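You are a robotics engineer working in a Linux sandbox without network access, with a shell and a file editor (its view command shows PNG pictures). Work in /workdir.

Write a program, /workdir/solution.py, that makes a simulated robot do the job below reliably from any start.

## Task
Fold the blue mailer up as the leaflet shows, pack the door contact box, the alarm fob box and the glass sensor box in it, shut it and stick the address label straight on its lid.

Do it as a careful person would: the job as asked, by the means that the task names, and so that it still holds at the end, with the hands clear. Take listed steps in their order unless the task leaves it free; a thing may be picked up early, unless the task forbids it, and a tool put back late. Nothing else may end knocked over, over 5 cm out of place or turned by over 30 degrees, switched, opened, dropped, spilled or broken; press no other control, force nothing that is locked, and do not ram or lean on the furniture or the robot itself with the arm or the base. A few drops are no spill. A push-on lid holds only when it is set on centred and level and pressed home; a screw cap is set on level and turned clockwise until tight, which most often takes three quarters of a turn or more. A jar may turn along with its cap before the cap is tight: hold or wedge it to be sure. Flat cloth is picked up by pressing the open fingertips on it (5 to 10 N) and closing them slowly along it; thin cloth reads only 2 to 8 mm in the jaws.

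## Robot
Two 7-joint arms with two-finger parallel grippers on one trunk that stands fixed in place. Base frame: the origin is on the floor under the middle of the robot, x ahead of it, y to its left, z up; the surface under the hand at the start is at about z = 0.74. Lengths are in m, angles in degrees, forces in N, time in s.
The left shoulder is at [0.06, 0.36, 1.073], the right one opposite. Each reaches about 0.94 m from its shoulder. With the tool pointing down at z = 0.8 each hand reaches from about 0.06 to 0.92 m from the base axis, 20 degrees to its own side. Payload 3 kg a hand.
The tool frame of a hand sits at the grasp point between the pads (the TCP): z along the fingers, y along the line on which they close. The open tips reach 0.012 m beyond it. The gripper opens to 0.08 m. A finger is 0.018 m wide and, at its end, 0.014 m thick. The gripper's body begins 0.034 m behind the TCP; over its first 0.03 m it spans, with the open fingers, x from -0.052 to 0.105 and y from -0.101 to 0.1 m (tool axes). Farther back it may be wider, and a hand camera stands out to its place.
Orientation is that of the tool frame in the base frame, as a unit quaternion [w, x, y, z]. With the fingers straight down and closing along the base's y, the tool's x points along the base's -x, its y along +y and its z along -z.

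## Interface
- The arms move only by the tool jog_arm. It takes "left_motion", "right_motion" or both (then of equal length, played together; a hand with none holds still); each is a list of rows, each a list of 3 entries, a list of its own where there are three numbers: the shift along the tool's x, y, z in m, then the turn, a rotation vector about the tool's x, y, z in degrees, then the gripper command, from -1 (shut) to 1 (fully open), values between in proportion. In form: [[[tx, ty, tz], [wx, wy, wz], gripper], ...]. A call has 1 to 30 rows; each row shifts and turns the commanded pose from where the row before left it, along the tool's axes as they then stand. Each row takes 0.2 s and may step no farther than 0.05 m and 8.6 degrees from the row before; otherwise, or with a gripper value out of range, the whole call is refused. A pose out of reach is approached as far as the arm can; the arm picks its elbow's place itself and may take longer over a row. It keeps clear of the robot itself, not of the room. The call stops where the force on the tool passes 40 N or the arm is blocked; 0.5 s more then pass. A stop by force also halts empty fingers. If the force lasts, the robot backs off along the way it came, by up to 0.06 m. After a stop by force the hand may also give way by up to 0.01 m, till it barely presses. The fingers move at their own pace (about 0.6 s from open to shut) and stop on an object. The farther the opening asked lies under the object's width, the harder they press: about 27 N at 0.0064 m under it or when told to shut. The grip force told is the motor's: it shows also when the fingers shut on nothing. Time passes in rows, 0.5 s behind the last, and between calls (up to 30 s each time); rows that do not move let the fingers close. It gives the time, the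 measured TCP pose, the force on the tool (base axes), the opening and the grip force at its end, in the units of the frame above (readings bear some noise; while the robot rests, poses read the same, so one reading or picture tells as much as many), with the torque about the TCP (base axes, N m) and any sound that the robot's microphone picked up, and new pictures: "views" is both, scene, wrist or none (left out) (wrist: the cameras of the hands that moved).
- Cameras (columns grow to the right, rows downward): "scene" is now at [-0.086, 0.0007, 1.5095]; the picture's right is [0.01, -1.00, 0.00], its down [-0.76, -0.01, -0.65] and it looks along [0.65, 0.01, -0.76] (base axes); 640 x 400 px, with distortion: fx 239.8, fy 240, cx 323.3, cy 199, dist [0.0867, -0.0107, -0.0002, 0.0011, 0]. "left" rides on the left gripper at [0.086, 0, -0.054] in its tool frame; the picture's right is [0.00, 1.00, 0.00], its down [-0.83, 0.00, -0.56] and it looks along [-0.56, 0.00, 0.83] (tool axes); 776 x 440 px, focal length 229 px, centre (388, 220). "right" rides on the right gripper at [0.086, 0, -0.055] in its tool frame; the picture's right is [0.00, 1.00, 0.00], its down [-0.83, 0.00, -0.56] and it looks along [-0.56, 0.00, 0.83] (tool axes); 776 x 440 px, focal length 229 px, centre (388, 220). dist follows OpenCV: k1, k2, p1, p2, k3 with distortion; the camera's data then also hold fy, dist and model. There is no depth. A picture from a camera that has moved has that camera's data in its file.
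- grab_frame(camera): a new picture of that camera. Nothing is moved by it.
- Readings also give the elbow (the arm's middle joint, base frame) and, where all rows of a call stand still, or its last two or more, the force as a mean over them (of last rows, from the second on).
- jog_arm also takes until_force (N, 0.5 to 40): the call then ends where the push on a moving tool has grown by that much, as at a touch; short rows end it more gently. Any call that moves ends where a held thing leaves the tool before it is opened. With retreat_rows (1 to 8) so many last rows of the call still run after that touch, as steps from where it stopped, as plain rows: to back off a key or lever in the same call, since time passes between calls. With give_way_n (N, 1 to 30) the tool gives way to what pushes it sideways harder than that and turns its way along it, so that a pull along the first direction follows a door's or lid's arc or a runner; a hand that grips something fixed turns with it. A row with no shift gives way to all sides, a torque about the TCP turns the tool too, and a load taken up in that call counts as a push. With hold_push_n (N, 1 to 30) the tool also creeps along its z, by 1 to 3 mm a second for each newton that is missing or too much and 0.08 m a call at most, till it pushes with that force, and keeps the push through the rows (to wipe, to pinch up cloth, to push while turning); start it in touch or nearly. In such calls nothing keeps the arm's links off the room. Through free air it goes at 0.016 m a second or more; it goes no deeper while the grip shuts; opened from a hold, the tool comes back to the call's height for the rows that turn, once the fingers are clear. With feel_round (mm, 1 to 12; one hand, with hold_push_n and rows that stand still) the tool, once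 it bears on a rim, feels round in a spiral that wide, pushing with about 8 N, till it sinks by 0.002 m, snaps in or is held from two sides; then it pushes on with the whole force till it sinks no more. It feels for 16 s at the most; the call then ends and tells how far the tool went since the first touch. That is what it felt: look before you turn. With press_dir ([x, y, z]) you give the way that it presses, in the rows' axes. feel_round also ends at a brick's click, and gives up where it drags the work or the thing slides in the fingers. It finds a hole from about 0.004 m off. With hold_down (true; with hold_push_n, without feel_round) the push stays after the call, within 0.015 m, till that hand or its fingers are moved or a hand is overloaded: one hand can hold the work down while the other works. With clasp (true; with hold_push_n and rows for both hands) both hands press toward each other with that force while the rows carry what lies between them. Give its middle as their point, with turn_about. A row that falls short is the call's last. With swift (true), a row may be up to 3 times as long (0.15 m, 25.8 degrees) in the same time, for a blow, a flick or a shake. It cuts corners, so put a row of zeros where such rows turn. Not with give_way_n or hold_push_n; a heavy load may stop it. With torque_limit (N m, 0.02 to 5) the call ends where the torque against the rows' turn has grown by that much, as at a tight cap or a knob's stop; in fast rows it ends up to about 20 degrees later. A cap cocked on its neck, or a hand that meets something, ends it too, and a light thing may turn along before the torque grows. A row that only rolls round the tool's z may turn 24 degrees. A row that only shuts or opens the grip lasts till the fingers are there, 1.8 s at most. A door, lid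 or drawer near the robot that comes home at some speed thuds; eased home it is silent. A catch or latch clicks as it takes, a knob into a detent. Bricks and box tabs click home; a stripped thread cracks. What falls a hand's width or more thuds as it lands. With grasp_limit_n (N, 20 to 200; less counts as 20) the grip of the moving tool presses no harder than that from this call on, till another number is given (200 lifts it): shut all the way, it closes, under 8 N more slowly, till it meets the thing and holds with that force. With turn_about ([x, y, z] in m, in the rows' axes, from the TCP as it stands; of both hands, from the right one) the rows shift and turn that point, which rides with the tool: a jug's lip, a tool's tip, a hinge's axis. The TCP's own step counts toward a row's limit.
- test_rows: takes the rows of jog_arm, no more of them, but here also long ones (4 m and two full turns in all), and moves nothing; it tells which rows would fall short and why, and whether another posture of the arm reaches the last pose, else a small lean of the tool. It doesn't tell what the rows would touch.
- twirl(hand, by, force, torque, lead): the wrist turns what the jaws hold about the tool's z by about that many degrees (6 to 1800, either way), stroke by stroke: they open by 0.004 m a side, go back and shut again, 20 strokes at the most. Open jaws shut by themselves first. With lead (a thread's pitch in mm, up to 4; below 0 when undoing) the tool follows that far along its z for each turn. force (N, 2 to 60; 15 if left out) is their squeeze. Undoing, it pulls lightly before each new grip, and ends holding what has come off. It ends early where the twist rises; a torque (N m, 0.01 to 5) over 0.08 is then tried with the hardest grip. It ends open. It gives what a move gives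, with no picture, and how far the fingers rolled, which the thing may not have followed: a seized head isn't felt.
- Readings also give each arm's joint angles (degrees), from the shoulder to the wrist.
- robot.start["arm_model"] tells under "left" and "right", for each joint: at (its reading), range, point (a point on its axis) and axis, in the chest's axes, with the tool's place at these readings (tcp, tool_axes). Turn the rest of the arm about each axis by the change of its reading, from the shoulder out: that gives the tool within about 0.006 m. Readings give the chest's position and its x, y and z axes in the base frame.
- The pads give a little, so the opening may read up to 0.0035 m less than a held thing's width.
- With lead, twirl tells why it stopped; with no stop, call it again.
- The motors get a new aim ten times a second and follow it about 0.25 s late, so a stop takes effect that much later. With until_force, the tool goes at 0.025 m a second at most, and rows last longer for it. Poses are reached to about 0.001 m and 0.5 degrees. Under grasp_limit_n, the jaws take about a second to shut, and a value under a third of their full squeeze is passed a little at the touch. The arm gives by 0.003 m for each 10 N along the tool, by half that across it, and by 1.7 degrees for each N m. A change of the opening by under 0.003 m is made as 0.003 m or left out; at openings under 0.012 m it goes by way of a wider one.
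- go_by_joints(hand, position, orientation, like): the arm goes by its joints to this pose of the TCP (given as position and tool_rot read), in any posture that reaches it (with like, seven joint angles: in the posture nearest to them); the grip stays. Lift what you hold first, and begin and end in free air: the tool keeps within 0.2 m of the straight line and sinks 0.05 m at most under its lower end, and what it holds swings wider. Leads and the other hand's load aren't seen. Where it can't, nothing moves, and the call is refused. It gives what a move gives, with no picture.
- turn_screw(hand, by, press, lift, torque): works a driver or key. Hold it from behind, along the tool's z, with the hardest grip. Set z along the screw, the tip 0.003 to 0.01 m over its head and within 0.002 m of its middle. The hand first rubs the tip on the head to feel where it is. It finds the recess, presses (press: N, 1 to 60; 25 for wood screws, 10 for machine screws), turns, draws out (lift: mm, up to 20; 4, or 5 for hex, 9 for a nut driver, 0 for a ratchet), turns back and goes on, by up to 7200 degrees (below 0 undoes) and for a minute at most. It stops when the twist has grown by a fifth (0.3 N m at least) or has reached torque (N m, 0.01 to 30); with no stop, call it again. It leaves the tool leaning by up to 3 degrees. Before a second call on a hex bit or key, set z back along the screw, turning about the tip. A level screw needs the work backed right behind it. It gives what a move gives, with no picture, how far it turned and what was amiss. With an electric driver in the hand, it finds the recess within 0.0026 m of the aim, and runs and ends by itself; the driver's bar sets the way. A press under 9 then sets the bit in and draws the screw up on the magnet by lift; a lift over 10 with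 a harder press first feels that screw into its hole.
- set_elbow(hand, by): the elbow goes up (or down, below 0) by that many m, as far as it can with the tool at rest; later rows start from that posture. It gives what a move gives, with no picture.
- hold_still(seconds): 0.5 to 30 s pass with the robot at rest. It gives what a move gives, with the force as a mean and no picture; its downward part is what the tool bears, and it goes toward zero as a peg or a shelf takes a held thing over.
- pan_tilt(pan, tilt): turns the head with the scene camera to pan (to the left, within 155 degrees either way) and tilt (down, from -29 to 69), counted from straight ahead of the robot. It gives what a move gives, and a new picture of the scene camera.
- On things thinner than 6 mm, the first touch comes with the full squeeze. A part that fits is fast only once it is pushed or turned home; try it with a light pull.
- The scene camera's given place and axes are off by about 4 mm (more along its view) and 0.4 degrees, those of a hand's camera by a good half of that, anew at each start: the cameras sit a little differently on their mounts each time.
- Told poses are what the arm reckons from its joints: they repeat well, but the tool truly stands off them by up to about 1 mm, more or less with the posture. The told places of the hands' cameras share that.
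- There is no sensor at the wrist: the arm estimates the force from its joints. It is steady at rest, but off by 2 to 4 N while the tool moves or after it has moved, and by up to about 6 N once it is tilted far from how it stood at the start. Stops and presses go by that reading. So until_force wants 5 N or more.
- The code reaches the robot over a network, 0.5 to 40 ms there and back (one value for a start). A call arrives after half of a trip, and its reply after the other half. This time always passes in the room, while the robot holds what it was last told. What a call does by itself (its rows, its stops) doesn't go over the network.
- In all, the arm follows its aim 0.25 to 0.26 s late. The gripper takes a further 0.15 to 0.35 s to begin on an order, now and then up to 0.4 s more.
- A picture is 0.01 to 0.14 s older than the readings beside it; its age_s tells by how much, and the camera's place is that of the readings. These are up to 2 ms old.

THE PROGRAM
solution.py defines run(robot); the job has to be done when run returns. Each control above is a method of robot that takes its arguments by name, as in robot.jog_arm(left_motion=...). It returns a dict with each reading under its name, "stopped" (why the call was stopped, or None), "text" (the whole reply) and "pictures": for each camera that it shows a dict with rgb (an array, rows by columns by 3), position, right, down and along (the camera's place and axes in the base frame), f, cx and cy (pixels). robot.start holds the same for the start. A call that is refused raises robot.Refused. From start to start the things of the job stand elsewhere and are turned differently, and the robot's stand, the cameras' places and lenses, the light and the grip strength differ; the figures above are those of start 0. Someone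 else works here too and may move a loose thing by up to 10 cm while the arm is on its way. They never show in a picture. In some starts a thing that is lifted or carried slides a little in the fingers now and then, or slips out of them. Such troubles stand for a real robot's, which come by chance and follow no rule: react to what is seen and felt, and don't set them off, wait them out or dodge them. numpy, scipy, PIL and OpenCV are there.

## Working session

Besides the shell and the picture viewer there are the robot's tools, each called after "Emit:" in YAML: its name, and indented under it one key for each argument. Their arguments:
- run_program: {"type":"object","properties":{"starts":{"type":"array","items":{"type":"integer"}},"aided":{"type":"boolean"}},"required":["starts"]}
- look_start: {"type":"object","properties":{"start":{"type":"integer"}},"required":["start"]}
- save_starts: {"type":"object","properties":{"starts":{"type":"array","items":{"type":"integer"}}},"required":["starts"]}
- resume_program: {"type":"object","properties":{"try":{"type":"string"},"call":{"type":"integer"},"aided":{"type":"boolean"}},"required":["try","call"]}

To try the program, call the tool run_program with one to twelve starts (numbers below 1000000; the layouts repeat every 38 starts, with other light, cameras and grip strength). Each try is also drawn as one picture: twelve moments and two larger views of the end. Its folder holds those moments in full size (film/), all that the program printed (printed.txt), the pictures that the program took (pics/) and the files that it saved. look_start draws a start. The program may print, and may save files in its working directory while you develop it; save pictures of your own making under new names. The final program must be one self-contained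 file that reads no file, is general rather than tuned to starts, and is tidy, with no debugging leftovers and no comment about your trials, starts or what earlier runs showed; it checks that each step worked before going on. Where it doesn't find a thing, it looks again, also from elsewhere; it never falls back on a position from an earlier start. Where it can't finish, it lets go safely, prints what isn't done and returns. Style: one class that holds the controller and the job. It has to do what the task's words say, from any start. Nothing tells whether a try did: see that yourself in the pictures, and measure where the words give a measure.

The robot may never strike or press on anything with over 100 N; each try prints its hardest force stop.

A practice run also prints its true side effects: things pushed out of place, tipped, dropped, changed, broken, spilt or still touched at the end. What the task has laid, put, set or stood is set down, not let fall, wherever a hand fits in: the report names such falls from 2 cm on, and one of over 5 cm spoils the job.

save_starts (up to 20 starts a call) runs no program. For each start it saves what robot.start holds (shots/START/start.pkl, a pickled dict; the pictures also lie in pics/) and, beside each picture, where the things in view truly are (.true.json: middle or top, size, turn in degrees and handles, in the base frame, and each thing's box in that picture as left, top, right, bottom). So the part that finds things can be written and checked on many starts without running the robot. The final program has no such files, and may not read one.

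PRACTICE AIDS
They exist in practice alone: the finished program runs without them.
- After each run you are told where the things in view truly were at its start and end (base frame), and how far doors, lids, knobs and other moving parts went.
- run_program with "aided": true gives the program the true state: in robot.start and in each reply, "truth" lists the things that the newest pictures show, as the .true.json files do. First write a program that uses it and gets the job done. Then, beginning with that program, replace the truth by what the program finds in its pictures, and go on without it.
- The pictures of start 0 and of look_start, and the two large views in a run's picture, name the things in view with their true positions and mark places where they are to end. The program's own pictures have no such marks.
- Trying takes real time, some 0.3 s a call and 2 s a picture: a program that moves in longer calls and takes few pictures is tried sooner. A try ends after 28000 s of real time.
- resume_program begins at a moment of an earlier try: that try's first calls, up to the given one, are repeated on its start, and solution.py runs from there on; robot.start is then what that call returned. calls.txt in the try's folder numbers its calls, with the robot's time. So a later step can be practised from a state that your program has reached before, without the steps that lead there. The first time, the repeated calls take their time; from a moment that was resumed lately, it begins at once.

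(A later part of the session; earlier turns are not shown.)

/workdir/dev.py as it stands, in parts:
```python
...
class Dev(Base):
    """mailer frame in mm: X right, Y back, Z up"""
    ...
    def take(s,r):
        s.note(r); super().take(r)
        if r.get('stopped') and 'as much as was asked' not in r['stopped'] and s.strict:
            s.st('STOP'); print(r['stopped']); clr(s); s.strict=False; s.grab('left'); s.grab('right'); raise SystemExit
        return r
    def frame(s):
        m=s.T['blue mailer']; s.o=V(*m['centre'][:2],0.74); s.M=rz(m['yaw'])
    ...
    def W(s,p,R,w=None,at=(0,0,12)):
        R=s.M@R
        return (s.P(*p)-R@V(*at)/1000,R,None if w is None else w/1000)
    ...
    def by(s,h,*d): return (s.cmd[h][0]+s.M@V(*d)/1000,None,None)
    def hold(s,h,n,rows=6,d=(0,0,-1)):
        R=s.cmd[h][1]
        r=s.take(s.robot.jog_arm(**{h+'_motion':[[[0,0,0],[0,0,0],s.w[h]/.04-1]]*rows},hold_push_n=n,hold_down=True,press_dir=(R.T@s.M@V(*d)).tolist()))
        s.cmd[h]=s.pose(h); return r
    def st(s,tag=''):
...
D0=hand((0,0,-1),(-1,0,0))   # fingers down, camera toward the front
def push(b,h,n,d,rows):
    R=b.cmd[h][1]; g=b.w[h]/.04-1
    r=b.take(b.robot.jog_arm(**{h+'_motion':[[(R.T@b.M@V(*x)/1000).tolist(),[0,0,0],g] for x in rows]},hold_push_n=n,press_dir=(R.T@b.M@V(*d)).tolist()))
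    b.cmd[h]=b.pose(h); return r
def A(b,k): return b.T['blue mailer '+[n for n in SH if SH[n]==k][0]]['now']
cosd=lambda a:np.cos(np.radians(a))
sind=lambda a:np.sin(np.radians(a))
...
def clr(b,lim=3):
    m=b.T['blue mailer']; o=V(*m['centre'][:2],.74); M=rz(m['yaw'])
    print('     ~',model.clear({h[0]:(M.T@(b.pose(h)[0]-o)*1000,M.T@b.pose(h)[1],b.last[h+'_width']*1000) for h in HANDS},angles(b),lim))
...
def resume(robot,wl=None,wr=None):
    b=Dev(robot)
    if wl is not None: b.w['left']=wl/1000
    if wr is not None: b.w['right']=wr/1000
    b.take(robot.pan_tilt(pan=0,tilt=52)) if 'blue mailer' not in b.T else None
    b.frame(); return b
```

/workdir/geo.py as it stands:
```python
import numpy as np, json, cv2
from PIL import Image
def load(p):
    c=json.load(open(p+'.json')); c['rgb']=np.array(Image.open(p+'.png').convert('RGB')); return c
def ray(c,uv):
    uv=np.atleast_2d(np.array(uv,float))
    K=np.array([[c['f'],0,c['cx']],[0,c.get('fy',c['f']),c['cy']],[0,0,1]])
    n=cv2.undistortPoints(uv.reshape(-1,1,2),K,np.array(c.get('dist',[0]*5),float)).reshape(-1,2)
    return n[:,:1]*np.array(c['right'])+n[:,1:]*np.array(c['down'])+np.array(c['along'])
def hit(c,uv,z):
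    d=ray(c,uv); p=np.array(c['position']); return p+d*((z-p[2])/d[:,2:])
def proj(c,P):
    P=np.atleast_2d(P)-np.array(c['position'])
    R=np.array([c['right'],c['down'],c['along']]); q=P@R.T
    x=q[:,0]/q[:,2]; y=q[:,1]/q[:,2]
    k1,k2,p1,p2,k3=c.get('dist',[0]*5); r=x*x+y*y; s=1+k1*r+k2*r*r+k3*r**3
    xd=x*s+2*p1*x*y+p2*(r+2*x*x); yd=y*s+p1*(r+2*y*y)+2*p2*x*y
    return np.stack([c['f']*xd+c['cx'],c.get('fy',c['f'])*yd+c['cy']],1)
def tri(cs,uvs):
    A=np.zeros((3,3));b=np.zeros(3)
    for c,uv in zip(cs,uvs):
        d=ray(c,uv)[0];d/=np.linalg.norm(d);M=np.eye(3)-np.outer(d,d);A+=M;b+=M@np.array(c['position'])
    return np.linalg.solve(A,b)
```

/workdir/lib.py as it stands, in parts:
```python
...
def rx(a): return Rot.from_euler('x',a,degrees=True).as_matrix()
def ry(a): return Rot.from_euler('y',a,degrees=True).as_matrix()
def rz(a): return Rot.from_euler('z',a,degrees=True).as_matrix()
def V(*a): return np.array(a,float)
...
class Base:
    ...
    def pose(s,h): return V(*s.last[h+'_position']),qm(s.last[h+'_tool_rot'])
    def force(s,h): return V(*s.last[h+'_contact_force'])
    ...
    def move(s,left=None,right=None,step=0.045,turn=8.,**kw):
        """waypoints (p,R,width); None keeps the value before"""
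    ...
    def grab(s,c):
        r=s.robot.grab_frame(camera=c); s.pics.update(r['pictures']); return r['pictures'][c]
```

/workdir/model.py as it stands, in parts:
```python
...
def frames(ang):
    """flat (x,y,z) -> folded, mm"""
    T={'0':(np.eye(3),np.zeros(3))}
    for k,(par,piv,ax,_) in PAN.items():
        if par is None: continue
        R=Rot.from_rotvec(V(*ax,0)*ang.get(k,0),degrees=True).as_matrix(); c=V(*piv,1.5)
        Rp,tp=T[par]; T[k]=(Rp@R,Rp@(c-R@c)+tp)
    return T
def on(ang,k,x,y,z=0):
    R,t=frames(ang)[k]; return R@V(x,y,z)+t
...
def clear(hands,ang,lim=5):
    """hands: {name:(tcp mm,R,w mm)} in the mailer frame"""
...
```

View /workdir/runs/016_start12/film.png

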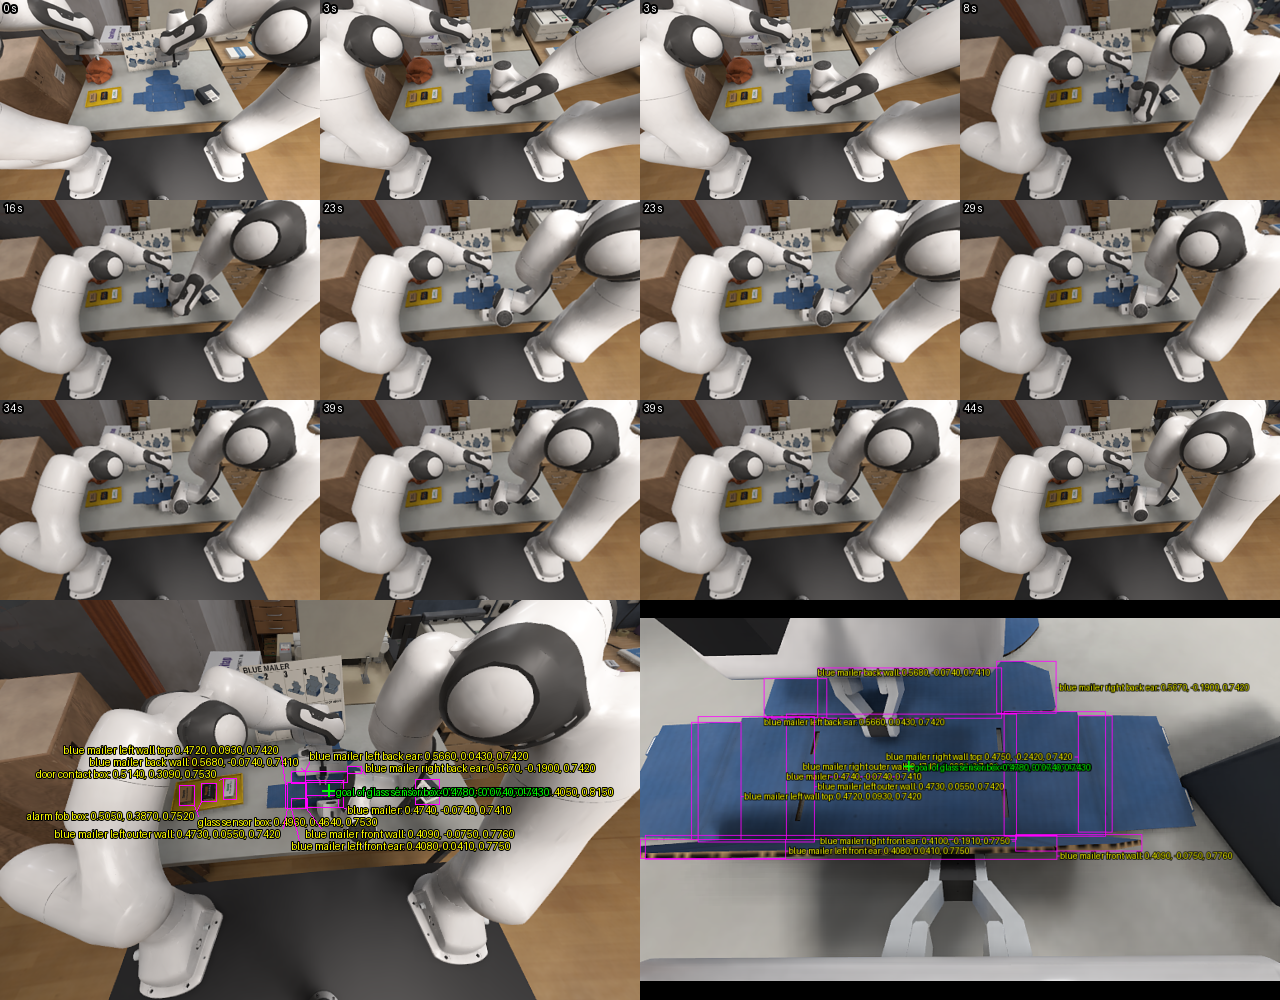

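```bash
cd /workdir; cat > solution.py <<'EOF'
import sys; sys.path.insert(0,'/workdir')
from dev import *
@main
def run(robot):
    b=resume(robot,0,0); W=b.W; X=55
    b.st('start')
    b.move(right=[b.by('right',0,-50,0),W((X,-170,60),rx(20)@D0@rz(180)),W((X,-170,60),rx(20)@D0@rz(90)),W((X,-170,60),rx(25)@D0)]); b.st(); clr(b)
    def at(t,r=50): return W(model.on({'F':t},'F',X,-59-r,0),rx(np.interp(t,[40,90,130,170],[35,35,30,25]))@D0,0,(-9,0,12))
    def go(a,c): b.move(right=[at(x) for x in np.linspace(a,c,int(abs(a-c)/4)+2)[1:]])
    b.move(right=at(50)); b.st(); clr(b)
    go(50,125); b.st(); clr(b)
    for t in range(128,178,3):
        go(t-3,t); f=b.M.T@b.force('right'); print(t,A(b,'F'),f.round(1),b.T['blue mailer']['tilt'])
        if np.linalg.norm(f)>16: break
    clr(b)
    b.grab('left')
    go(t,55); print('rest',A(b,'F'))
    go(55,t-6); print(A(b,'F'),b.force('right')); b.take(robot.hold_still(seconds=30)); print(A(b,'F'),b.force('right')); go(t-6,55); print('rest after 30 s',A(b,'F'))
    for i in range(2):
        go(55,t-6); print(A(b,'F'),b.force('right')); go(t-6,55); print('rest rep',A(b,'F'))
    b.take(robot.hold_still(seconds=30)); print('later',A(b,'F'))
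EOF
```

```text
(no output)
```

Emit:
resume_program:
  try: "016_start12"
  call: 16
  aided: true

```text
start 12: the program ran to its end; ended at 154 s after 22 calls; force stops 0; side effects: post box is still touched; picture: runs/019_start12/film.png
truly, at the start (base frame, m): blue mailer middle [0.468, -0.073, 0.741], turned -90.0 degrees; door contact box middle [0.514, 0.309, 0.753], turned 4.0 degrees; blue mailer inside top [0.472, -0.073, 0.743], turned -90.0 degrees; alarm fob box middle [0.505, 0.387, 0.752], turned 7.0 degrees; glass sensor box middle [0.496, 0.464, 0.753], turned 10.0 degrees; address label middle [0.395, -0.405, 0.815], turned -70.0 degrees; blue mailer back wall middle [0.563, -0.074, 0.741], turned to -0.0 degrees (shut 90.0, open 0.0); blue mailer right back ear middle [0.561, -0.19, 0.741], turned to 0.0 degrees (shut 90.0, open 0.0); blue mailer right outer wall middle [0.468, -0.202, 0.741], turned to -0.0 degrees (shut 90.0, open 0.0); blue mailer lid middle [0.656, -0.074, 0.741], turned to -0.0 degrees (shut 90.0, open 0.0); blue mailer right lid wing middle [0.655, -0.182, 0.741], turned to 0.0 degrees (shut 90.0, open 0.0); blue mailer right wall top middle [0.468, -0.241, 0.741], turned to 0.0 degrees (shut 90.0, open 0.0); yellow pick tray middle [0.505, 0.387, 0.746], turned 7.0 degrees; blue mailer left back ear middle [0.562, 0.043, 0.741], turned to 0.0 degrees (shut 90.0, open 0.0); blue mailer right inner wall middle [0.467, -0.28, 0.741], turned to 0.0 degrees (shut 90.0, open 0.0); blue mailer front wall middle [0.374, -0.073, 0.741], turned to 0.0 degrees (shut 90.0, open 0.0)
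truly, at the end (base frame, m): blue mailer middle [0.474, -0.075, 0.741], turned -90.0 degrees; door contact box middle [0.514, 0.309, 0.753], turned 4.0 degrees; blue mailer inside top [0.478, -0.075, 0.743], turned -90.0 degrees; alarm fob box middle [0.505, 0.387, 0.752], turned 7.0 degrees; glass sensor box middle [0.496, 0.464, 0.753], turned 10.0 degrees; address label middle [0.395, -0.405, 0.815], turned -70.0 degrees; blue mailer back wall middle [0.568, -0.074, 0.741], turned to 0.0 degrees (shut 90.0, open 0.0); blue mailer front wall middle [0.411, -0.075, 0.777], turned to 84.7 degrees (shut 90.0, open 0.0); blue mailer right front ear middle [0.407, -0.191, 0.775], turned to -10.7 degrees (shut 90.0, open 0.0); blue mailer left back ear middle [0.566, 0.042, 0.742], turned to 0.0 degrees (shut 90.0, open 0.0); blue mailer left outer wall middle [0.473, 0.054, 0.741], turned to 0.0 degrees (shut 90.0, open 0.0); blue mailer right outer wall middle [0.475, -0.204, 0.742], turned to 0.0 degrees (shut 90.0, open 0.0); blue mailer left front ear middle [0.406, 0.041, 0.775], turned to -10.7 degrees (shut 90.0, open 0.0); blue mailer right back ear middle [0.568, -0.19, 0.742], turned to 0.0 degrees (shut 90.0, open 0.0); blue mailer left wall top middle [0.472, 0.093, 0.742], turned to -0.0 degrees (shut 90.0, open 0.0); blue mailer right wall top middle [0.475, -0.243, 0.742], turned to -0.0 degrees (shut 90.0, open 0.0)
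truly, parts that move: blue mailer back wall turns from 90 (shut) to 0 (open) degrees: -0 at the start, -0 to 0.1 on the way, 0 at the end; blue mailer right back ear turns from 90 (shut) to 0 (open) degrees: 0 at the start, 0 to 0 on the way, 0 at the end; blue mailer right outer wall turns from 90 (shut) to 0 (open) degrees: -0 at the start, -0 to -0 on the way, 0 at the end; blue mailer lid turns from 90 (shut) to 0 (open) degrees: -0 at the start, -0 to -0 on the way, -0 at the end; blue mailer right lid wing turns from 90 (shut) to 0 (open) degrees: 0 at the start, 0 to 0 on the way, 0 at the end; blue mailer right wall top turns from 90 (shut) to 0 (open) degrees: 0 at the start, 0 to 0 on the way, -0 at the end; blue mailer left back ear turns from 90 (shut) to 0 (open) degrees: 0 at the start, 0 to 0 on the way, 0 at the end; blue mailer right inner wall turns from 90 (shut) to 0 (open) degrees: 0 at the start, 0 to 0 on the way, 0 at the end
start c0 [F105] M[0 0 1] -90/0 l[-20.5 34. 8. ] f[-2 0 27] w0 r[ 46.9 -52.3 47.6] f[ 0 -3 -1] w0 
c1 [F51] M[ 0 -1 1] -90/0 l[-20.5 34. 8. ] f[-3 0 26] w0 r[ 54.4 -168.6 59.7] f[ 1 -1 0] w0 
     ~ l.tip+/tab 3, l.tip+/0 0, l.tip-/tab 3, l.tip-/0 0
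c2 [F52] M[ 0 -1 1] -90/0 l[-20.5 34. 8. ] f[-5 0 27] w0 r[ 55.9 -98.4 32.9] f[-2 -1 -1] w0 
     ~ l.tip+/tab 3, l.tip+/0 0, l.tip-/tab 3, l.tip-/0 0, r.tip+/F -0, r.fin+/F -1, r.tip-/F -0, r.fin-/F -1
c3 [F126] M[ 0 -1 1] -90/0 l[-20.5 34. 8. ] f[-5 0 27] w0 r[ 56.1 -38.9 38.4] f[ 2 -4 2] w0 
     ~ l.tip+/tab 3, l.tip+/0 0, l.tip-/tab 3, l.tip-/0 0, r.tip+/F -0, r.tip-/F -0, HANDS 28 cam/body
128 129.5 [-0.4 -4.6  0.9] 0
131 132.5 [ 0.5 -4.7  2. ] 0
134 134.9 [ 1.6 -5.7  3.2] 0
137 136.5 [ 1.2 -7.3  4.1] 0
140 139.0 [ 1.7 -6.9  6.9] 0
143 141.1 [ 0.6 -6.8  8.6] 0
146 143.2 [ 1.8 -8.5 10.3] 0
149 145.4 [  1.6 -10.2  10.8] 0
152 147.6 [ 2.5 -9.3 12.9] 0
     ~ l.tip+/tab 3, l.tip+/0 0, l.tip-/tab 3, l.tip-/0 0, r.tip+/F 0, r.tip-/F 0, HANDS 18 cam/body
rest 83.2
143.8 [-6.4 -1.6  6.8]
144.3 [-5.1 -1.2  5.8]
rest after 30 s 84.7
143.8 [-7.  -0.8  6.6]
rest rep 84.7
143.8 [-7.3 -0.3  7.4]
rest rep 84.7
later 84.7
```

```bash
cd /workdir; cat > lay.py <<'EOF'
import json,glob,numpy as np,cv2,model
from lib import *
from geo import *
def things(s):
    T={}
    for f in glob.glob(f'shots/{s}/pics/*.true.json'):
        for t in json.load(open(f))['things']: T[t['name']]=t
    return T
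def rect(c,sz,yaw): return np.array([(V(a*sz[0]/2,b*sz[1]/2,0)@rz(yaw).T)[:2]+c[:2] for a,b in((1,1),(1,-1),(-1,-1),(-1,1))])
if __name__=='__main__':
  S=200;tiles=[]
  for s in range(38):
    T=things(s); c=load(f'shots/{s}/pics/000_scene')
    xs,ys=np.meshgrid(np.arange(1.1,.1,-1/S),np.arange(.65,-.65,-1/S),indexing='ij')
    uv=proj(c,np.c_[xs.ravel(),ys.ravel(),np.full(xs.size,.74)]).reshape(*xs.shape,2).astype(np.float32)
    im=cv2.remap(c['rgb'],uv[...,0],uv[...,1],cv2.INTER_LINEAR)
    px=lambda P:np.int32(np.c_[(.65-P[:,1])*S,(1.1-P[:,0])*S])
    m=T['blue mailer']
    l=T.get('address label')
    if l: cv2.polylines(im,[px(rect(V(*l['centre'])+rz(l['yaw'])@V(0,.038,0),(.12,.118),l['yaw']))],True,(255,0,0))
    cv2.putText(im,f"{s} {m['yaw']:.0f}",(2,12),0,.45,(255,255,0),1)
    tiles.append(im)
  tiles+=[tiles[0]*0]*2
  Image.fromarray(np.vstack([np.hstack(tiles[i:i+8]) for i in range(0,40,8)])).save('m1.png')
EOF
python3 lay.py
```

```text
(no output)
```

View /workdir/m1.png

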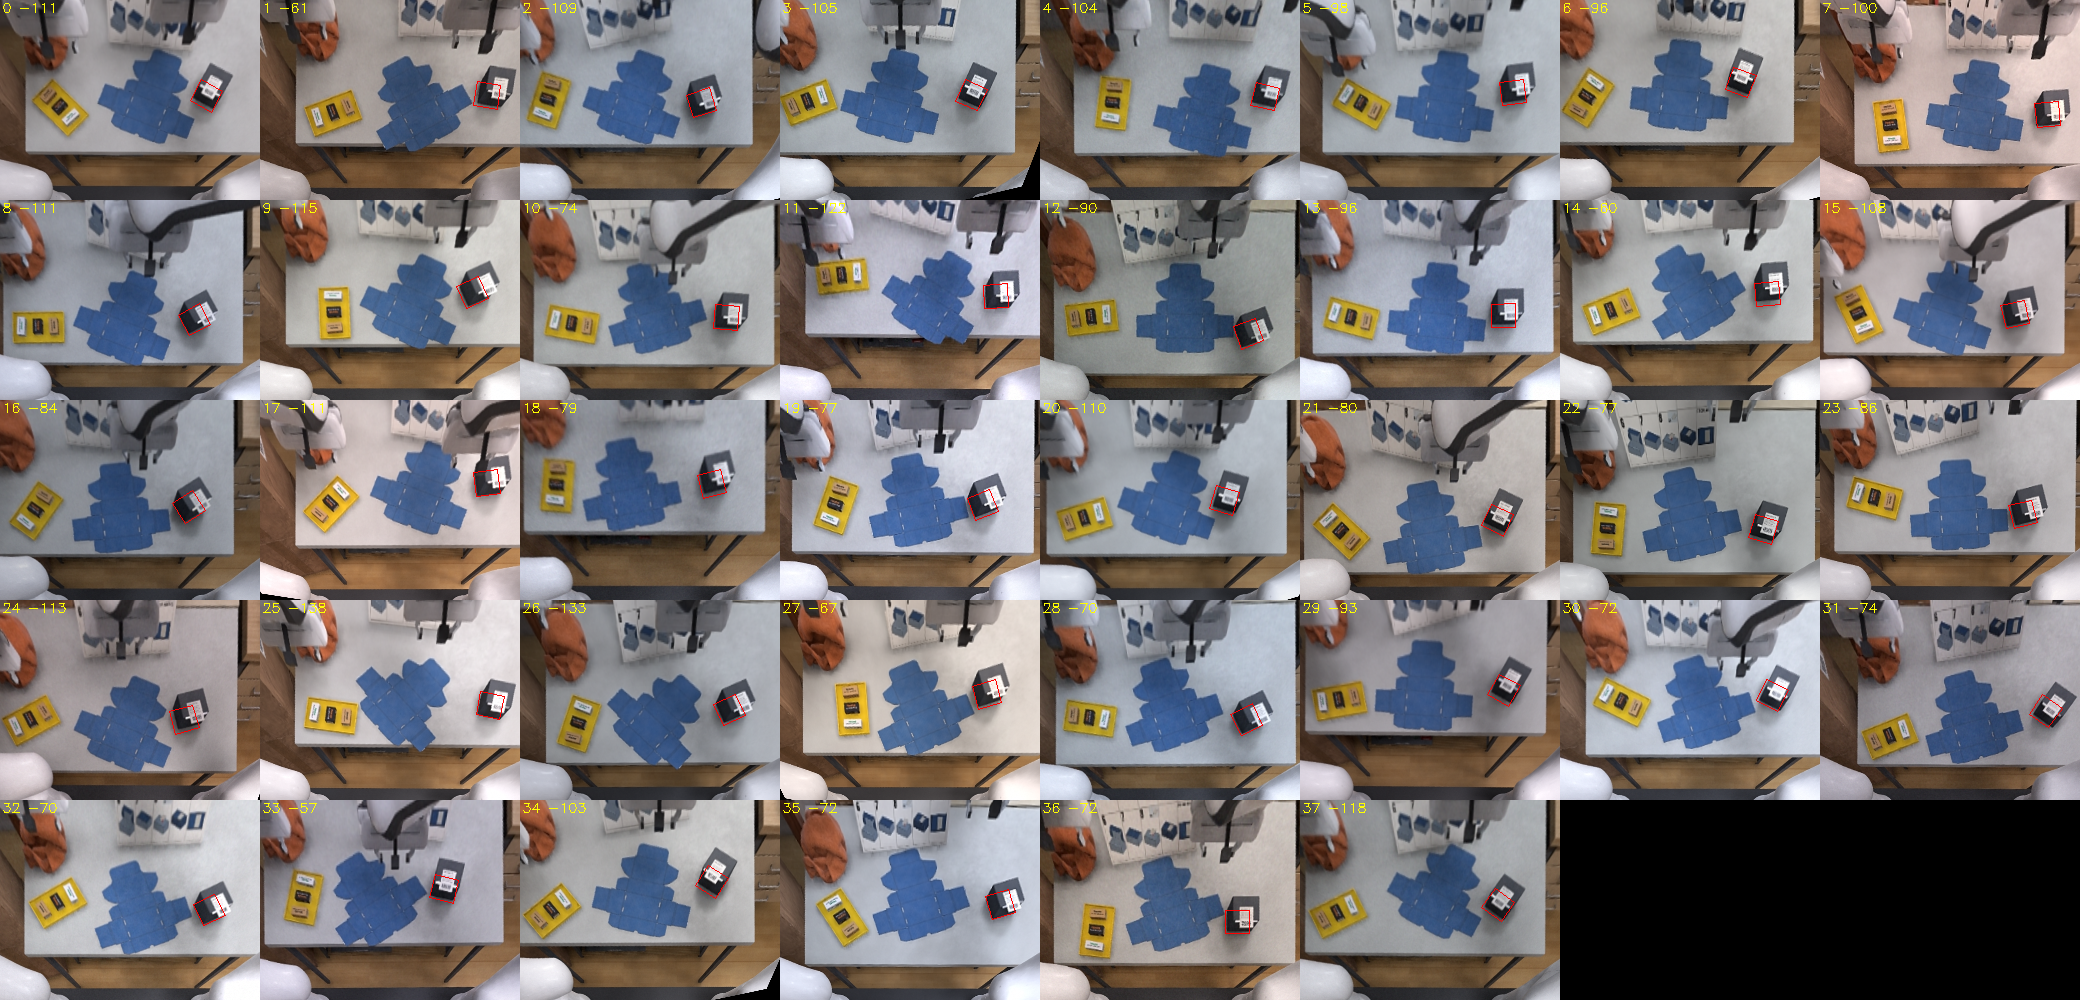

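```bash
cd /workdir; python3 -c "
import pickle,json
s=pickle.load(open('shots/29/start.pkl','rb'))
print(json.dumps(s['arm_model'])[:3000])
for k in range(0,38,4):
    s=pickle.load(open(f'shots/{k}/start.pkl','rb')); print(k,s['left_position'],s['right_position'],s['left_joint angles'],s['right_joint angles'],s['chest position'])
"
```

```text
{"left": {"at": [1.15, -19.18, -0.14, 140.88, -0.06, 58.25, 1.05], "range": [[-164.0, 164.0], [-99.0, 99.0], [-164.0, 164.0], [6.0, 174.0], [-164.0, 164.0], [-33.0, 179.0], [-209.0, 119.0]], "point": [[0.06, 0.36, 0.0], [0.06, 0.36, 0.0], [-0.0438, 0.3621, 0.2985], [0.0341, 0.3607, 0.3256], [0.4041, 0.354, 0.194], [0.4041, 0.354, 0.194], [0.4922, 0.3524, 0.0871]], "axis": [[0.0, 0.0, -1.0], [0.0201, 0.9998, 0.0], [0.3285, -0.0066, -0.9445], [0.0178, 0.9998, -0.0008], [-0.8507, 0.0156, 0.5255], [0.0184, 0.9998, 0.0001], [-0.0008, -0.0001, 1.0]], "slides": [false, false, false, false, false, false, false], "tcp": [0.4923, 0.3524, -0.0129], "tool_axes": [[-1.0, 0.0, -0.0008], [0.0, 1.0, 0.0001], [0.0008, 0.0001, -1.0]]}, "right": {"at": [17.16, 25.62, 4.4, 94.31, -2.2, 60.15, 22.23], "range": [[-164.0, 164.0], [-99.0, 99.0], [-164.0, 164.0], [6.0, 174.0], [-164.0, 164.0], [-33.0, 179.0], [-209.0, 119.0]], "point": [[0.06, -0.36, 0.0], [0.06, -0.36, 0.0], [0.1906, -0.3197, 0.2849], [0.2596, -0.2917, 0.2494], [0.6071, -0.1532, 0.1297], [0.6071, -0.1532, 0.1297], [0.6885, -0.1199, 0.0228]], "axis": [[0.0, 0.0, 1.0], [-0.2951, 0.9555, 0.0], [0.4132, 0.1276, 0.9017], [-0.3603, 0.9323, 0.0332], [0.8029, 0.328, -0.4977], [-0.3782, 0.9257, -0.0001], [0.0001, 0.0, -1.0]], "slides": [false, false, false, false, false, false, false], "tcp": [0.6886, -0.1199, -0.0773], "tool_axes": [[-1.0, 0.0002, -0.0001], [0.0002, 1.0, 0.0], [0.0001, 0.0, -1.0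]]}}
0 [0.4848, 0.2207, 1.0437] [0.5347, -0.1489, 1.0361] [8.7, -15.6, 9.1, 139.8, 3.0, 55.6, 15.8] [19.4, -2.6, 4.6, 127.1, 0.1, 55.5, 23.9] [0.0, -0.0, 1.0729]
4 [0.5357, 0.1514, 1.0222] [0.6181, -0.324, 1.0382] [17.7, -1.6, 6.0, 128.1, 0.1, 53.5, 23.5] [3.9, 3.8, -0.2, 118.8, 0.0, 57.4, 3.8] [0.0, -0.0002, 1.073]
8 [0.5097, 0.4095, 0.9824] [0.4084, -0.0435, 1.0704] [-7.5, -9.1, 1.2, 143.4, 0.3, 45.7, -6.5] [36.4, -13.0, 5.6, 133.2, 1.4, 59.8, 41.2] [-0.0, -0.0001, 1.0729]
12 [0.5828, 0.381, 1.03] [0.5504, -0.1252, 0.9895] [-2.3, -1.6, 0.0, 126.8, 0.0, 54.8, -2.3] [20.3, 4.8, 5.4, 125.3, -0.7, 49.8, 25.9] [0.0001, -0.0002, 1.0729]
16 [0.4749, 0.504, 1.0024] [0.528, -0.0394, 0.9829] [-19.8, -13.4, 0.7, 144.4, 0.2, 48.9, -19.3] [30.0, 9.1, 4.6, 120.7, -1.0, 50.3, 35.0] [0.0001, 0.0, 1.073]
20 [0.4409, 0.3562, 1.0383] [0.5836, -0.1184, 1.002] [1.5, -27.3, -0.9, 151.3, -0.5, 55.9, 1.0] [20.3, 9.1, 4.7, 117.6, -1.0, 53.3, 25.5] [-0.0001, 0.0001, 1.0728]
24 [0.4215, 0.4401, 0.9994] [0.4839, 0.0364, 1.0288] [-14.1, -25.8, 1.7, 156.4, 1.0, 49.4, -13.2] [38.8, 7.9, 4.5, 115.0, -0.7, 57.2, 43.6] [-0.0001, 0.0002, 1.0731]
28 [0.4844, 0.2868, 1.0684] [0.4823, -0.0507, 1.0393] [3.8, -20.1, 5.6, 140.3, 2.2, 59.7, 8.0] [30.9, -2.1, 5.3, 126.0, 0.2, 56.1, 36.1] [-0.0, 0.0002, 1.0728]
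32 [0.6136, 0.2827, 1.0086] [0.6294, -0.126, 1.0696] [6.0, 5.8, 2.0, 120.9, -0.2, 53.4, 8.2] [16.6, 11.8, 6.2, 103.5, -1.4, 64.8, 23.3] [-0.0001, -0.0, 1.073]
36 [0.4846, 0.3055, 1.059] [0.5294, -0.1572, 0.9928] [3.1, -19.9, 4.0, 141.7, 1.6, 58.2, 6.0] [19.2, -0.5, 4.1, 131.6, 0.0, 49.0, 23.2] [-0.0, -0.0001, 1.0731]
```

```bash
cd /workdir; cat > arm.py <<'EOF'
import pickle
from lib import *
AM=pickle.load(open('/workdir/shots/29/start.pkl','rb'))['arm_model']
CH=V(0,0,1.073)
def fk(h,q):
    m=AM[h]; R=np.eye(3); t=np.zeros(3); P=[];A=[]
    for p,a,d in zip(np.array(m['point']),np.array(m['axis']),np.radians(q-np.array(m['at']))):
        P.append(R@p+t+CH); A.append(R@a); Q=Rot.from_rotvec(a*d).as_matrix(); t=t+R@(p-Q@p); R=R@Q
    return R@np.array(m['tcp'])+t+CH,R@np.array(m['tool_axes']).T,np.array(P),np.array(A)
HOME=V(10,-5,0,130,0,55,10)
def ik(h,p,R,q,n=30):
    rg=np.array(AM[h]['range']); q=q.copy(); mid=rg.mean(1); half=(rg[:,1]-rg[:,0])/2
    for i in range(n):
        p0,R0,P,A=fk(h,q); e=np.r_[p-p0,Rot.from_matrix(R@R0.T).as_rotvec()*.3]
        J=np.vstack([np.cross(A,p0-P).T,A.T*.3]); Ji=J.T@np.linalg.inv(J@J.T+1e-5*np.eye(6))
        u=(q-mid)/half; g=-u**7*1.0-V(0,0,1,0,0,0,0)*np.radians(q)*.05
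        dq=Ji@e+(np.eye(7)-Ji@J)@g*.5
        q=np.clip(q+np.degrees(dq*min(1,.2/np.abs(dq).max())),rg[:,0],rg[:,1])
    return q,np.linalg.norm(e)*1000,np.minimum(q-rg[:,0],rg[:,1]-q)
def follow(h,poses,q=None,o=(.5,0),yaw=-90):
    """poses: (tcp mm, R) in the mailer frame"""
    q=HOME.copy() if q is None else q; M=rz(yaw); out=[]
    for p,R in poses:
        p=V(*o,.74)+M@p/1000; R=M@R; p0,R0,*_=fk(h,q); rv=Rot.from_matrix(R0.T@R).as_rotvec(); n=int(np.linalg.norm(rv)/.25)+1
        for k in range(1,n+1): q,e,m=ik(h,p0+(p-p0)*k/n,R0@Rot.from_rotvec(rv*k/n).as_matrix(),q,8 if k<n else 15)
        out.append((q,e,m))
    return out
def show(o): q,e,m=o; return f"q{np.round(q).astype(int)} err{e:.0f} margin{m.min():.0f}@{m.argmin()+1}"
EOF
cat > t1.py <<'EOF'
from dev import *
import arm
def pinch_wing(ang,sg,r=48,Y=195,S=-1):
    k='Lw' if S<0 else 'Rw'; Rp,t=model.frames(ang)[k]
    z=V(-S,0,0); x=V(0,sg,0); R=Rp@np.stack([x,np.cross(z,x),z],1)
    return Rp@V(S*(82+r),Y,1.5)+t,R
for sg in (-1,1):
  for o in ((.42,0),(.56,0)):
    Bs=[0,10,20,35,50,70,90,110,125,140,150]
    angs=[dict(B=B,Lw=np.interp(B,[0,30,90,120,150],[65,60,15,0,-25]),L=np.interp(B,[90,150],[0,-30])) for B in Bs]
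    ps=[pinch_wing(a,sg) for a in angs]
    pre=[(V(-150,150,150),rz(a)@D0) for a in ((0,) if sg<0 else (-60,-120,-170))]
    res=arm.follow('left',pre+ps,o=o)[len(pre):]
    print(sg,o)
    for a,p,r in zip(angs,ps,res): print(a['B'],p[0].round(),arm.show(r),model.clear({'l':(*p,3)},a,8).replace('l.tip+/Lw -0','').replace('l.tip-/Lw -0','') if o[0]<.5 else '')
EOF
python3 t1.py
```

```text
-1 (0.42, 0)
0 [-102.  195.   45.] q[  2  38  21 117  30  22  -9] err0 margin55@6 , l.fin+/Lw 6, l.tip-/Lw 0, l.fin-/Lw 6
10 [-104.  185.   67.] q[ -3  35  29 124  41   9 -23] err0 margin42@6 , l.fin+/Lw 6, , l.fin-/Lw 6
20 [-105.  172.   88.] q[-18  38  48 129  52  -7 -42] err0 margin26@6 , l.fin+/Lw 6, , l.fin-/Lw 6
35 [-109.  148.  112.] q[-34  48  58 143  10 -30 -22] err0 margin3@6 , l.fin+/Lw 6, l.tip-/Lw 0, l.fin-/Lw 6
50 [-116.  120.  127.] q[-49  67  62 149  -9 -33 -38] err42 margin0@6 , l.fin+/Lw 6, , l.fin-/Lw 6
70 [-124.   83.  138.] q[-65  88  56 151 -42 -28 -53] err0 margin5@6 , l.fin+/Lw 6, , l.fin-/Lw 6
90 [-128.   47.  138.] q[ -86   99   59  154  -10    3 -113] err28 margin0@2 , l.fin+/Lw 6, , l.fin-/Lw 6
110 [-130.   19.  132.] q[ -80   87   66  152   30   19 -152] err0 margin12@2 l.cam/Li 7, , l.fin+/Lw 6, , l.fin-/Lw 6
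125 [-130.    2.  123.] q[ -74   75   65  149   35   31 -161] err0 margin24@2 l.cam/tab 4, l.cam/Li 2, , l.fin+/Lw 6, , l.fin-/Lw 6
140 [-128.  -10.  112.] q[ -69   68   64  146   26   38 -160] err0 margin28@4 l.cam/tab 3, l.cam/Li 1, , l.fin+/Lw 6, , l.fin-/Lw 6
150 [-126.  -17.  103.] q[ -66   66   64  144   18   40 -158] err0 margin30@4 l.cam/tab 5, l.cam/Li 2, , l.fin+/Lw 6, l.tip-/Lw 0, l.fin-/Lw 6
-1 (0.56, 0)
0 [-102.  195.   45.] q[ 5 55 15 82 20 40 -1] err0 margin44@2 
10 [-104.  185.   67.] q[  4  49  17  94  26  25 -11] err0 margin50@2 
20 [-105.  172.   88.] q[ -1  45  24 103  34  11 -24] err0 margin44@6 
35 [-109.  148.  112.] q[-25  54  54 113  38 -12 -51] err0 margin21@6 
50 [-116.  120.  127.] q[-44  73  66 125   2 -21 -49] err0 margin12@6 
70 [-124.   83.  138.] q[-60  98  68 128 -34 -10 -57] err0 margin1@2 
90 [-128.   47.  138.] q[ -63   85   72  126   50   21 -149] err0 margin14@2 
110 [-130.   19.  132.] q[ -57   69   63  125   56   40 -159] err0 margin30@2 
125 [-130.    2.  123.] q[ -53   64   59  123   50   49 -162] err0 margin35@2 
140 [-128.  -10.  112.] q[ -48   61   55  119   39   56 -161] err0 margin38@2 
150 [-126.  -17.  103.] q[ -45   60   54  117   32   58 -161] err0 margin39@2 
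1 (0.42, 0)
0 [-102.  195.   45.] q[ -19   46   39  118   -8   19 -163] err0 margin46@7 l.tip+/Lw 0, l.fin+/Lw 6, , l.fin-/Lw 6
10 [-104.  185.   67.] q[ -24   44   42  125  -24    6 -154] err0 margin39@6 , l.fin+/Lw 6, , l.fin-/Lw 6
20 [-105.  172.   88.] q[ -21   39   36  131  -37   -8 -143] err0 margin25@6 , l.fin+/Lw 6, , l.fin-/Lw 6
35 [-109.  148.  112.] q[ -16   37   32  141  -25  -32 -160] err0 margin1@6 l.tip+/Lw 0, l.fin+/Lw 6, , l.fin-/Lw 6
50 [-116.  120.  127.] q[ -32   49   42  147  -32  -33 -182] err88 margin0@6 , l.fin+/Lw 6, , l.fin-/Lw 6
70 [-124.   83.  138.] q[ -50   71   46  145  -61  -33 -203] err68 margin0@6 , l.fin+/Lw 6, , l.fin-/Lw 6
90 [-128.   47.  138.] q[ -64   93   51  128 -125  -28 -175] err0 margin5@6 , l.fin+/Lw 6, , l.fin-/Lw 6
110 [-130.   19.  132.] q[ -58   88   49  122 -136  -33 -171] err31 margin0@6 , l.fin+/Lw 6, , l.fin-/Lw 6
125 [-130.    2.  123.] q[ -51   83   47  118 -141  -33 -172] err78 margin0@6 , l.fin+/Lw 6, , l.fin-/Lw 6
140 [-128.  -10.  112.] q[ -42   76   43  112 -145  -33 -173] err132 margin0@6 , l.fin+/Lw 6, , l.fin-/Lw 6
150 [-126.  -17.  103.] q[ -35   70   39  109 -147  -33 -174] err157 margin0@6 l.tip+/Lw 0, l.fin+/Lw 6, , l.fin-/Lw 6
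1 (0.56, 0)
0 [-102.  195.   45.] q[ -11   62   36   82  -11   39 -165] err0 margin37@2 
10 [-104.  185.   67.] q[ -19   59   42   94  -22   25 -161] err0 margin40@2 
20 [-105.  172.   88.] q[ -23   57   44  103  -34   11 -154] err0 margin42@2 
35 [-109.  148.  112.] q[ -22   53   36  110  -54  -11 -141] err0 margin22@6 
50 [-116.  120.  127.] q[ -32   60   44  118  -48  -27 -169] err0 margin6@6 
70 [-124.   83.  138.] q[ -51   88   57  110  -99  -21 -164] err0 margin11@2 
90 [-128.   47.  138.] q[ -44   89   54   94 -129  -33 -151] err62 margin0@6 
110 [-130.   19.  132.] q[ -39   87   50   88 -135  -33 -153] err140 margin0@6 
125 [-130.    2.  123.] q[ -34   84   45   82 -139  -33 -156] err206 margin0@6 
140 [-128.  -10.  112.] q[ -26   80   36   72 -142  -33 -158] err289 margin0@6 
150 [-126.  -17.  103.] q[ -20   77   29   67 -142  -33 -161] err335 margin0@6 
```

```bash
cd /workdir; cat >> dev.py <<'EOF'
def Q(b,h): return np.round(b.last[h+'_joint angles']).astype(int)
def err(b,h):
    p,R=b.pose(h); return '%.1fmm %.1fdeg'%(np.linalg.norm(p-b.cmd[h][0])*1000,np.degrees(Rot.from_matrix(R.T@b.cmd[h][1]).magnitude()))
def pinch_wing(ang,sg=-1,r=48,Y=195,S=-1):
    k='Lw' if S<0 else 'Rw'; Rp,t=model.frames(ang)[k]
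    z=V(-S,0,0); x=V(0,sg,0); R=Rp@np.stack([x,np.cross(z,x),z],1)
    return Rp@V(S*(82+r),Y,1.5)+t,R
def wait(b,s): return b.take(b.robot.hold_still(seconds=s))
EOF
cat > solution.py <<'EOF'
import sys; sys.path.insert(0,'/workdir')
from dev import *
@main
def run(robot):
    b=Dev(robot); b.frame(); W=b.W
    H=ry(15)@rz(90)@D0
    R=D0; toe=(0,-14,12); Y=199
    b.move(left=W((-170,Y,150),R,0),right=W((120,Y,150),H,0),views='both')
    b.move(left=W((-151,Y,12),R,0,toe),right=W((62,Y,15),H,0)); 
    b.move(left=W((-151,Y,0),R,0,toe),right=W((62,Y,5),H,0),step=.0015); clr(b)
    b.hold('right',25); b.st('hold')
    b.move(left=W((-142.5,Y,0),R,0,toe),step=.001); b.st('edge')
    push(b,'left',11,(1,0,0),[(0,0,0)]*5+[(1.5*sind(a),0,1.5*cosd(a)) for a in np.arange(25)*1.38]); b.st('lift')
    push(b,'left',9,(1,0,0),[(1.5*sind(a),0,1.5*cosd(a)) for a in 34+np.arange(12)*1.38]); b.st('lift'); clr(b)
    b.move(left=[b.by('left',-35,0,0)]); b.st('off')
    t0=A(b,'Lw')
    if t0<12: return
    def at(t,w=80,r=50,lean=30): return W(model.on({'Lw':t},'Lw',-82-r,195,0),ry(-lean)@D0,w,(0,w/2,12))
    b.move(left=[W((-165,195,40),ry(-30)@D0,80,(0,40,12)),W((-160,195,20),ry(-30)@D0,80,(0,40,12))]); b.st(); clr(b)
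    b.move(left=[W((-150,195,13),ry(-30)@D0,80,(0,40,12)),at(t0-2)],step=.004); b.st(); clr(b)
    b.move(left=[at(t) for t in np.linspace(t0,62,10)]); b.st(); clr(b)
    p,R=pinch_wing({'Lw':62})
    b.move(left=W(p,R,12,(0,0,0)),step=.005); b.st(); clr(b)
    b.move(left=[W(p,R,0,(0,0,0))]*3); b.st('pinch'); print(b.last['left_grip_force'],Q(b,'left'))
    H=rx(20)@D0
    b.move(right=[b.by('right',0,0,25),W((120,100,60),ry(15)@rz(90)@D0),W((30,-45,60),H),W((20,-45,15),H)])
    b.move(right=W((20,-45,7),H),step=.0015); b.hold('right',20); b.st('hold')
    def ang(B): return dict(B=B,Lw=np.interp(B,[0,30,90,120,150],[62,60,15,0,-25]),L=np.interp(B,[90,150],[0,-30]))
    for a in range(0,120,20):
        b.move(left=[W(*pinch_wing(ang(B)),0,(0,0,0)) for B in np.linspace(a,a+20,8)[1:]]); b.st(str(a+20)); print('  ',Q(b,'left'),err(b,'left'))
    b.grab('scene')
EOF
```

```text
(no output)
```

Emit:
run_program:
  starts: [29]
  aided: true

```text
start 29: the program ran to its end; ended at 37 s after 16 calls; force stops 1, the hardest at 90 N; side effects: post box is still touched; post box left dust is still touched; picture: runs/020_start29/film.png
truly, at the start (base frame, m): blue mailer middle [0.574, 0.039, 0.741], turned -93.0 degrees; door contact box middle [0.563, 0.531, 0.753], turned -172.0 degrees; blue mailer inside top [0.578, 0.039, 0.743], turned -93.0 degrees; alarm fob box middle [0.577, 0.454, 0.752], turned -169.0 degrees; glass sensor box middle [0.592, 0.378, 0.753], turned -166.0 degrees; address label middle [0.615, -0.351, 0.815], turned -119.0 degrees; blue mailer right back ear middle [0.661, -0.082, 0.741], turned to 0.0 degrees (shut 90.0, open 0.0); blue mailer right lid wing middle [0.756, -0.079, 0.741], turned to 0.0 degrees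 (shut 90.0, open 0.0); blue mailer right wall top middle [0.565, -0.128, 0.741], turned to 0.0 degrees (shut 90.0, open 0.0); blue mailer right outer wall middle [0.567, -0.089, 0.741], turned to -0.0 degrees (shut 90.0, open 0.0); blue mailer right inner wall middle [0.563, -0.166, 0.741], turned to 0.0 degrees (shut 90.0, open 0.0); blue mailer back wall middle [0.669, 0.034, 0.741], turned to -0.0 degrees (shut 90.0, open 0.0); blue mailer lid middle [0.762, 0.029, 0.741], turned to -0.0 degrees (shut 90.0, open 0.0); blue mailer tuck flap middle [0.851, 0.024, 0.741], turned to -0.0 degrees (shut 90.0, open 0.0); label feeder middle [0.649, -0.369, 0.777], turned -119.0 degrees; blue mailer right front ear middle [0.475, -0.072, 0.741], turned to -0.0 degrees (shut 90.0, open 0.0)
truly, at the end (base frame, m): blue mailer middle [0.577, 0.037, 0.742], turned -93.0 degrees; door contact box middle [0.563, 0.531, 0.753], turned -172.0 degrees; alarm fob box middle [0.577, 0.454, 0.752], turned -169.0 degrees; glass sensor box middle [0.592, 0.378, 0.753], turned -166.0 degrees; blue mailer left lid wing middle [0.769, 0.122, 0.765], turned to 61.4 degrees (shut 90.0, open 0.0); blue mailer front wall middle [0.483, 0.042, 0.742], turned to 0.5 degrees (shut 90.0, open 0.0); blue mailer right front ear middle [0.478, -0.074, 0.742], turned to 0.3 degrees (shut 90.0, open 0.0); blue mailer left back ear middle [0.676, 0.148, 0.742], turned to 0.0 degrees (shut 90.0, open 0.0); blue mailer lid middle [0.764, 0.027, 0.742], turned to -0.4 degrees (shut 90.0, open 0.0); blue mailer right outer wall middle [0.57, -0.092, 0.741], turned to 0.1 degrees (shut 90.0, open 0.0); blue mailer tuck flap middle [0.853, 0.022, 0.742], turned to 0.1 degrees (shut 90.0, open 0.0);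 blue mailer left front ear middle [0.49, 0.158, 0.742], turned to -0.0 degrees (shut 90.0, open 0.0); blue mailer back wall middle [0.672, 0.032, 0.742], turned to 0.3 degrees (shut 90.0, open 0.0); blue mailer left outer wall middle [0.584, 0.166, 0.742], turned to 0.2 degrees (shut 90.0, open 0.0); blue mailer right wall top middle [0.568, -0.13, 0.741], turned to 0.0 degrees (shut 90.0, open 0.0); blue mailer right back ear middle [0.664, -0.084, 0.742], turned to 0.3 degrees (shut 90.0, open 0.0)
truly, parts that move: blue mailer right back ear turns from 90 (shut) to 0 (open) degrees: 0 at the start, 0 to 0.3 on the way, 0.3 at the end; blue mailer right lid wing turns from 90 (shut) to 0 (open) degrees: 0 at the start, 0 to 0.2 on the way, 0.2 at the end; blue mailer right wall top turns from 90 (shut) to 0 (open) degrees: 0 at the start, 0 to 0 on the way, 0 at the end; blue mailer right outer wall turns from 90 (shut) to 0 (open) degrees: -0 at the start, -0 to 0.1 on the way, 0.1 at the end; blue mailer right inner wall turns from 90 (shut) to 0 (open) degrees: 0 at the start, 0 to 0 on the way, 0 at the end; blue mailer back wall turns from 90 (shut) to 0 (open) degrees: -0 at the start, -0 to 0.3 on the way, 0.3 at the end; blue mailer lid turns from 90 (shut) to 0 (open) degrees: -0 at the start, -0.4 to -0 on the way, -0.4 at the end; blue mailer tuck flap turns from 90 (shut) to 0 (open) degrees: -0 at the start, -0 to 0.1 on the way, 0.1 at the end
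     ~ l.tip+/tab 0, l.tip-/tab 0, r.tip+/L 0, r.tip-/L 0
hold c4 [] M[-1 2 2] -93/0 l[-165.1 199. 0.8] f[-1 -2 1] w0 r[ 61. 200.4 5. ] f[ 2 -8 26] w0 
edge c5 [] M[-1 2 2] -93/0 l[-158.7 198.7 0.4] f[-5 -4 0] w0 r[ 61. 200.4 5. ] f[ 2 -8 26] w0 
lift c6 [Lw37] M[-1 2 2] -93/0 l[-146.1 199.2 37.4] f[-9 0 3] w0 r[ 61.2 200.7 5. ] f[ 2 -7 25] w0 
lift c7 [Lw54] M[-1 2 2] -93/0 l[-133.1 199.1 51.2] f[-7 -2 3] w0 r[ 61.2 200.7 5. ] f[ 2 -6 25] w0 
     ~ l.tip-/Lw -2, r.tip+/tab 3, r.tip+/L -0, r.tip-/tab 3, r.tip-/L -0
off c8 [Lw23] M[-1 2 2] -93/0 l[-165.2 199.9 48.9] f[-1 -2 -1] w0 r[ 61.2 200.7 5. ] f[ 2 -8 26] w0 
c9 [Lw23] M[-1 2 2] -93/0 l[-123.2 195.6 38.2] f[-2 -2 0] w80 r[ 61.2 200.8 5. ] f[ 2 -8 26] w0 
     ~ r.tip+/tab 3, r.tip+/L -0, r.tip-/tab 3, r.tip-/L -0
c10 [Lw30] M[-1 2 2] -93/0 l[-91.4 194.9 35.3] f[-3 -1 -1] w80 r[ 61.2 200.8 5. ] f[ 2 -8 26] w0 
     ~ l.tip+/Lw -0, r.tip+/tab 3, r.tip+/L -0, r.tip-/tab 3, r.tip-/L -0
c11 [Lw64] M[-1 2 2] -93/0 l[-69.7 195. 62.2] f[-3 -1 -3] w80 r[ 61.1 200.8 5. ] f[ 1 -7 25] w0 
     ~ l.tip+/Lw 0, r.tip+/tab 3, r.tip+/L -0, r.tip-/tab 3, r.tip-/L -0
c12 [Lw59] M[-1 2 2] -93/0 l[-96.5 194.9 30. ] f[-2 -1 -1] w12 r[ 61.1 200.9 5. ] f[ 2 -8 26] w0 
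     ~ l.tip+/Lw 0, r.tip+/tab 3, r.tip+/L -0, r.tip-/tab 3, r.tip-/L -0
pinch c13 [Lw62] M[-1 3 2] -93/0 l[-98. 195.6 30.1] f[-3 -1 -1] w3 r[ 61.1 200.9 5. ] f[ 2 -7 26] w0 
33.1 [-2 60 21 76 14 44 -5]
STOP c14 [Lw61] M[2 3 2] -93/0 l[-96.1 196.1 30.2] f[-1 0 0] w3 r[ 20.5 -46.9 6.2] f[ 0 -1 1] w1 in row 18 (right hand): the force on the tool passed its limit
stopped in row 18 (right hand): the force on the tool passed its limit at 90 N (the readings are from after the stop); the commanded pose is now the measured one
     ~ l.tip+/Lw 0, l.tip-/Lw -1, r.tip+/0 0, r.tip+/F 0, r.tip-/0 0, r.tip-/F 0
```

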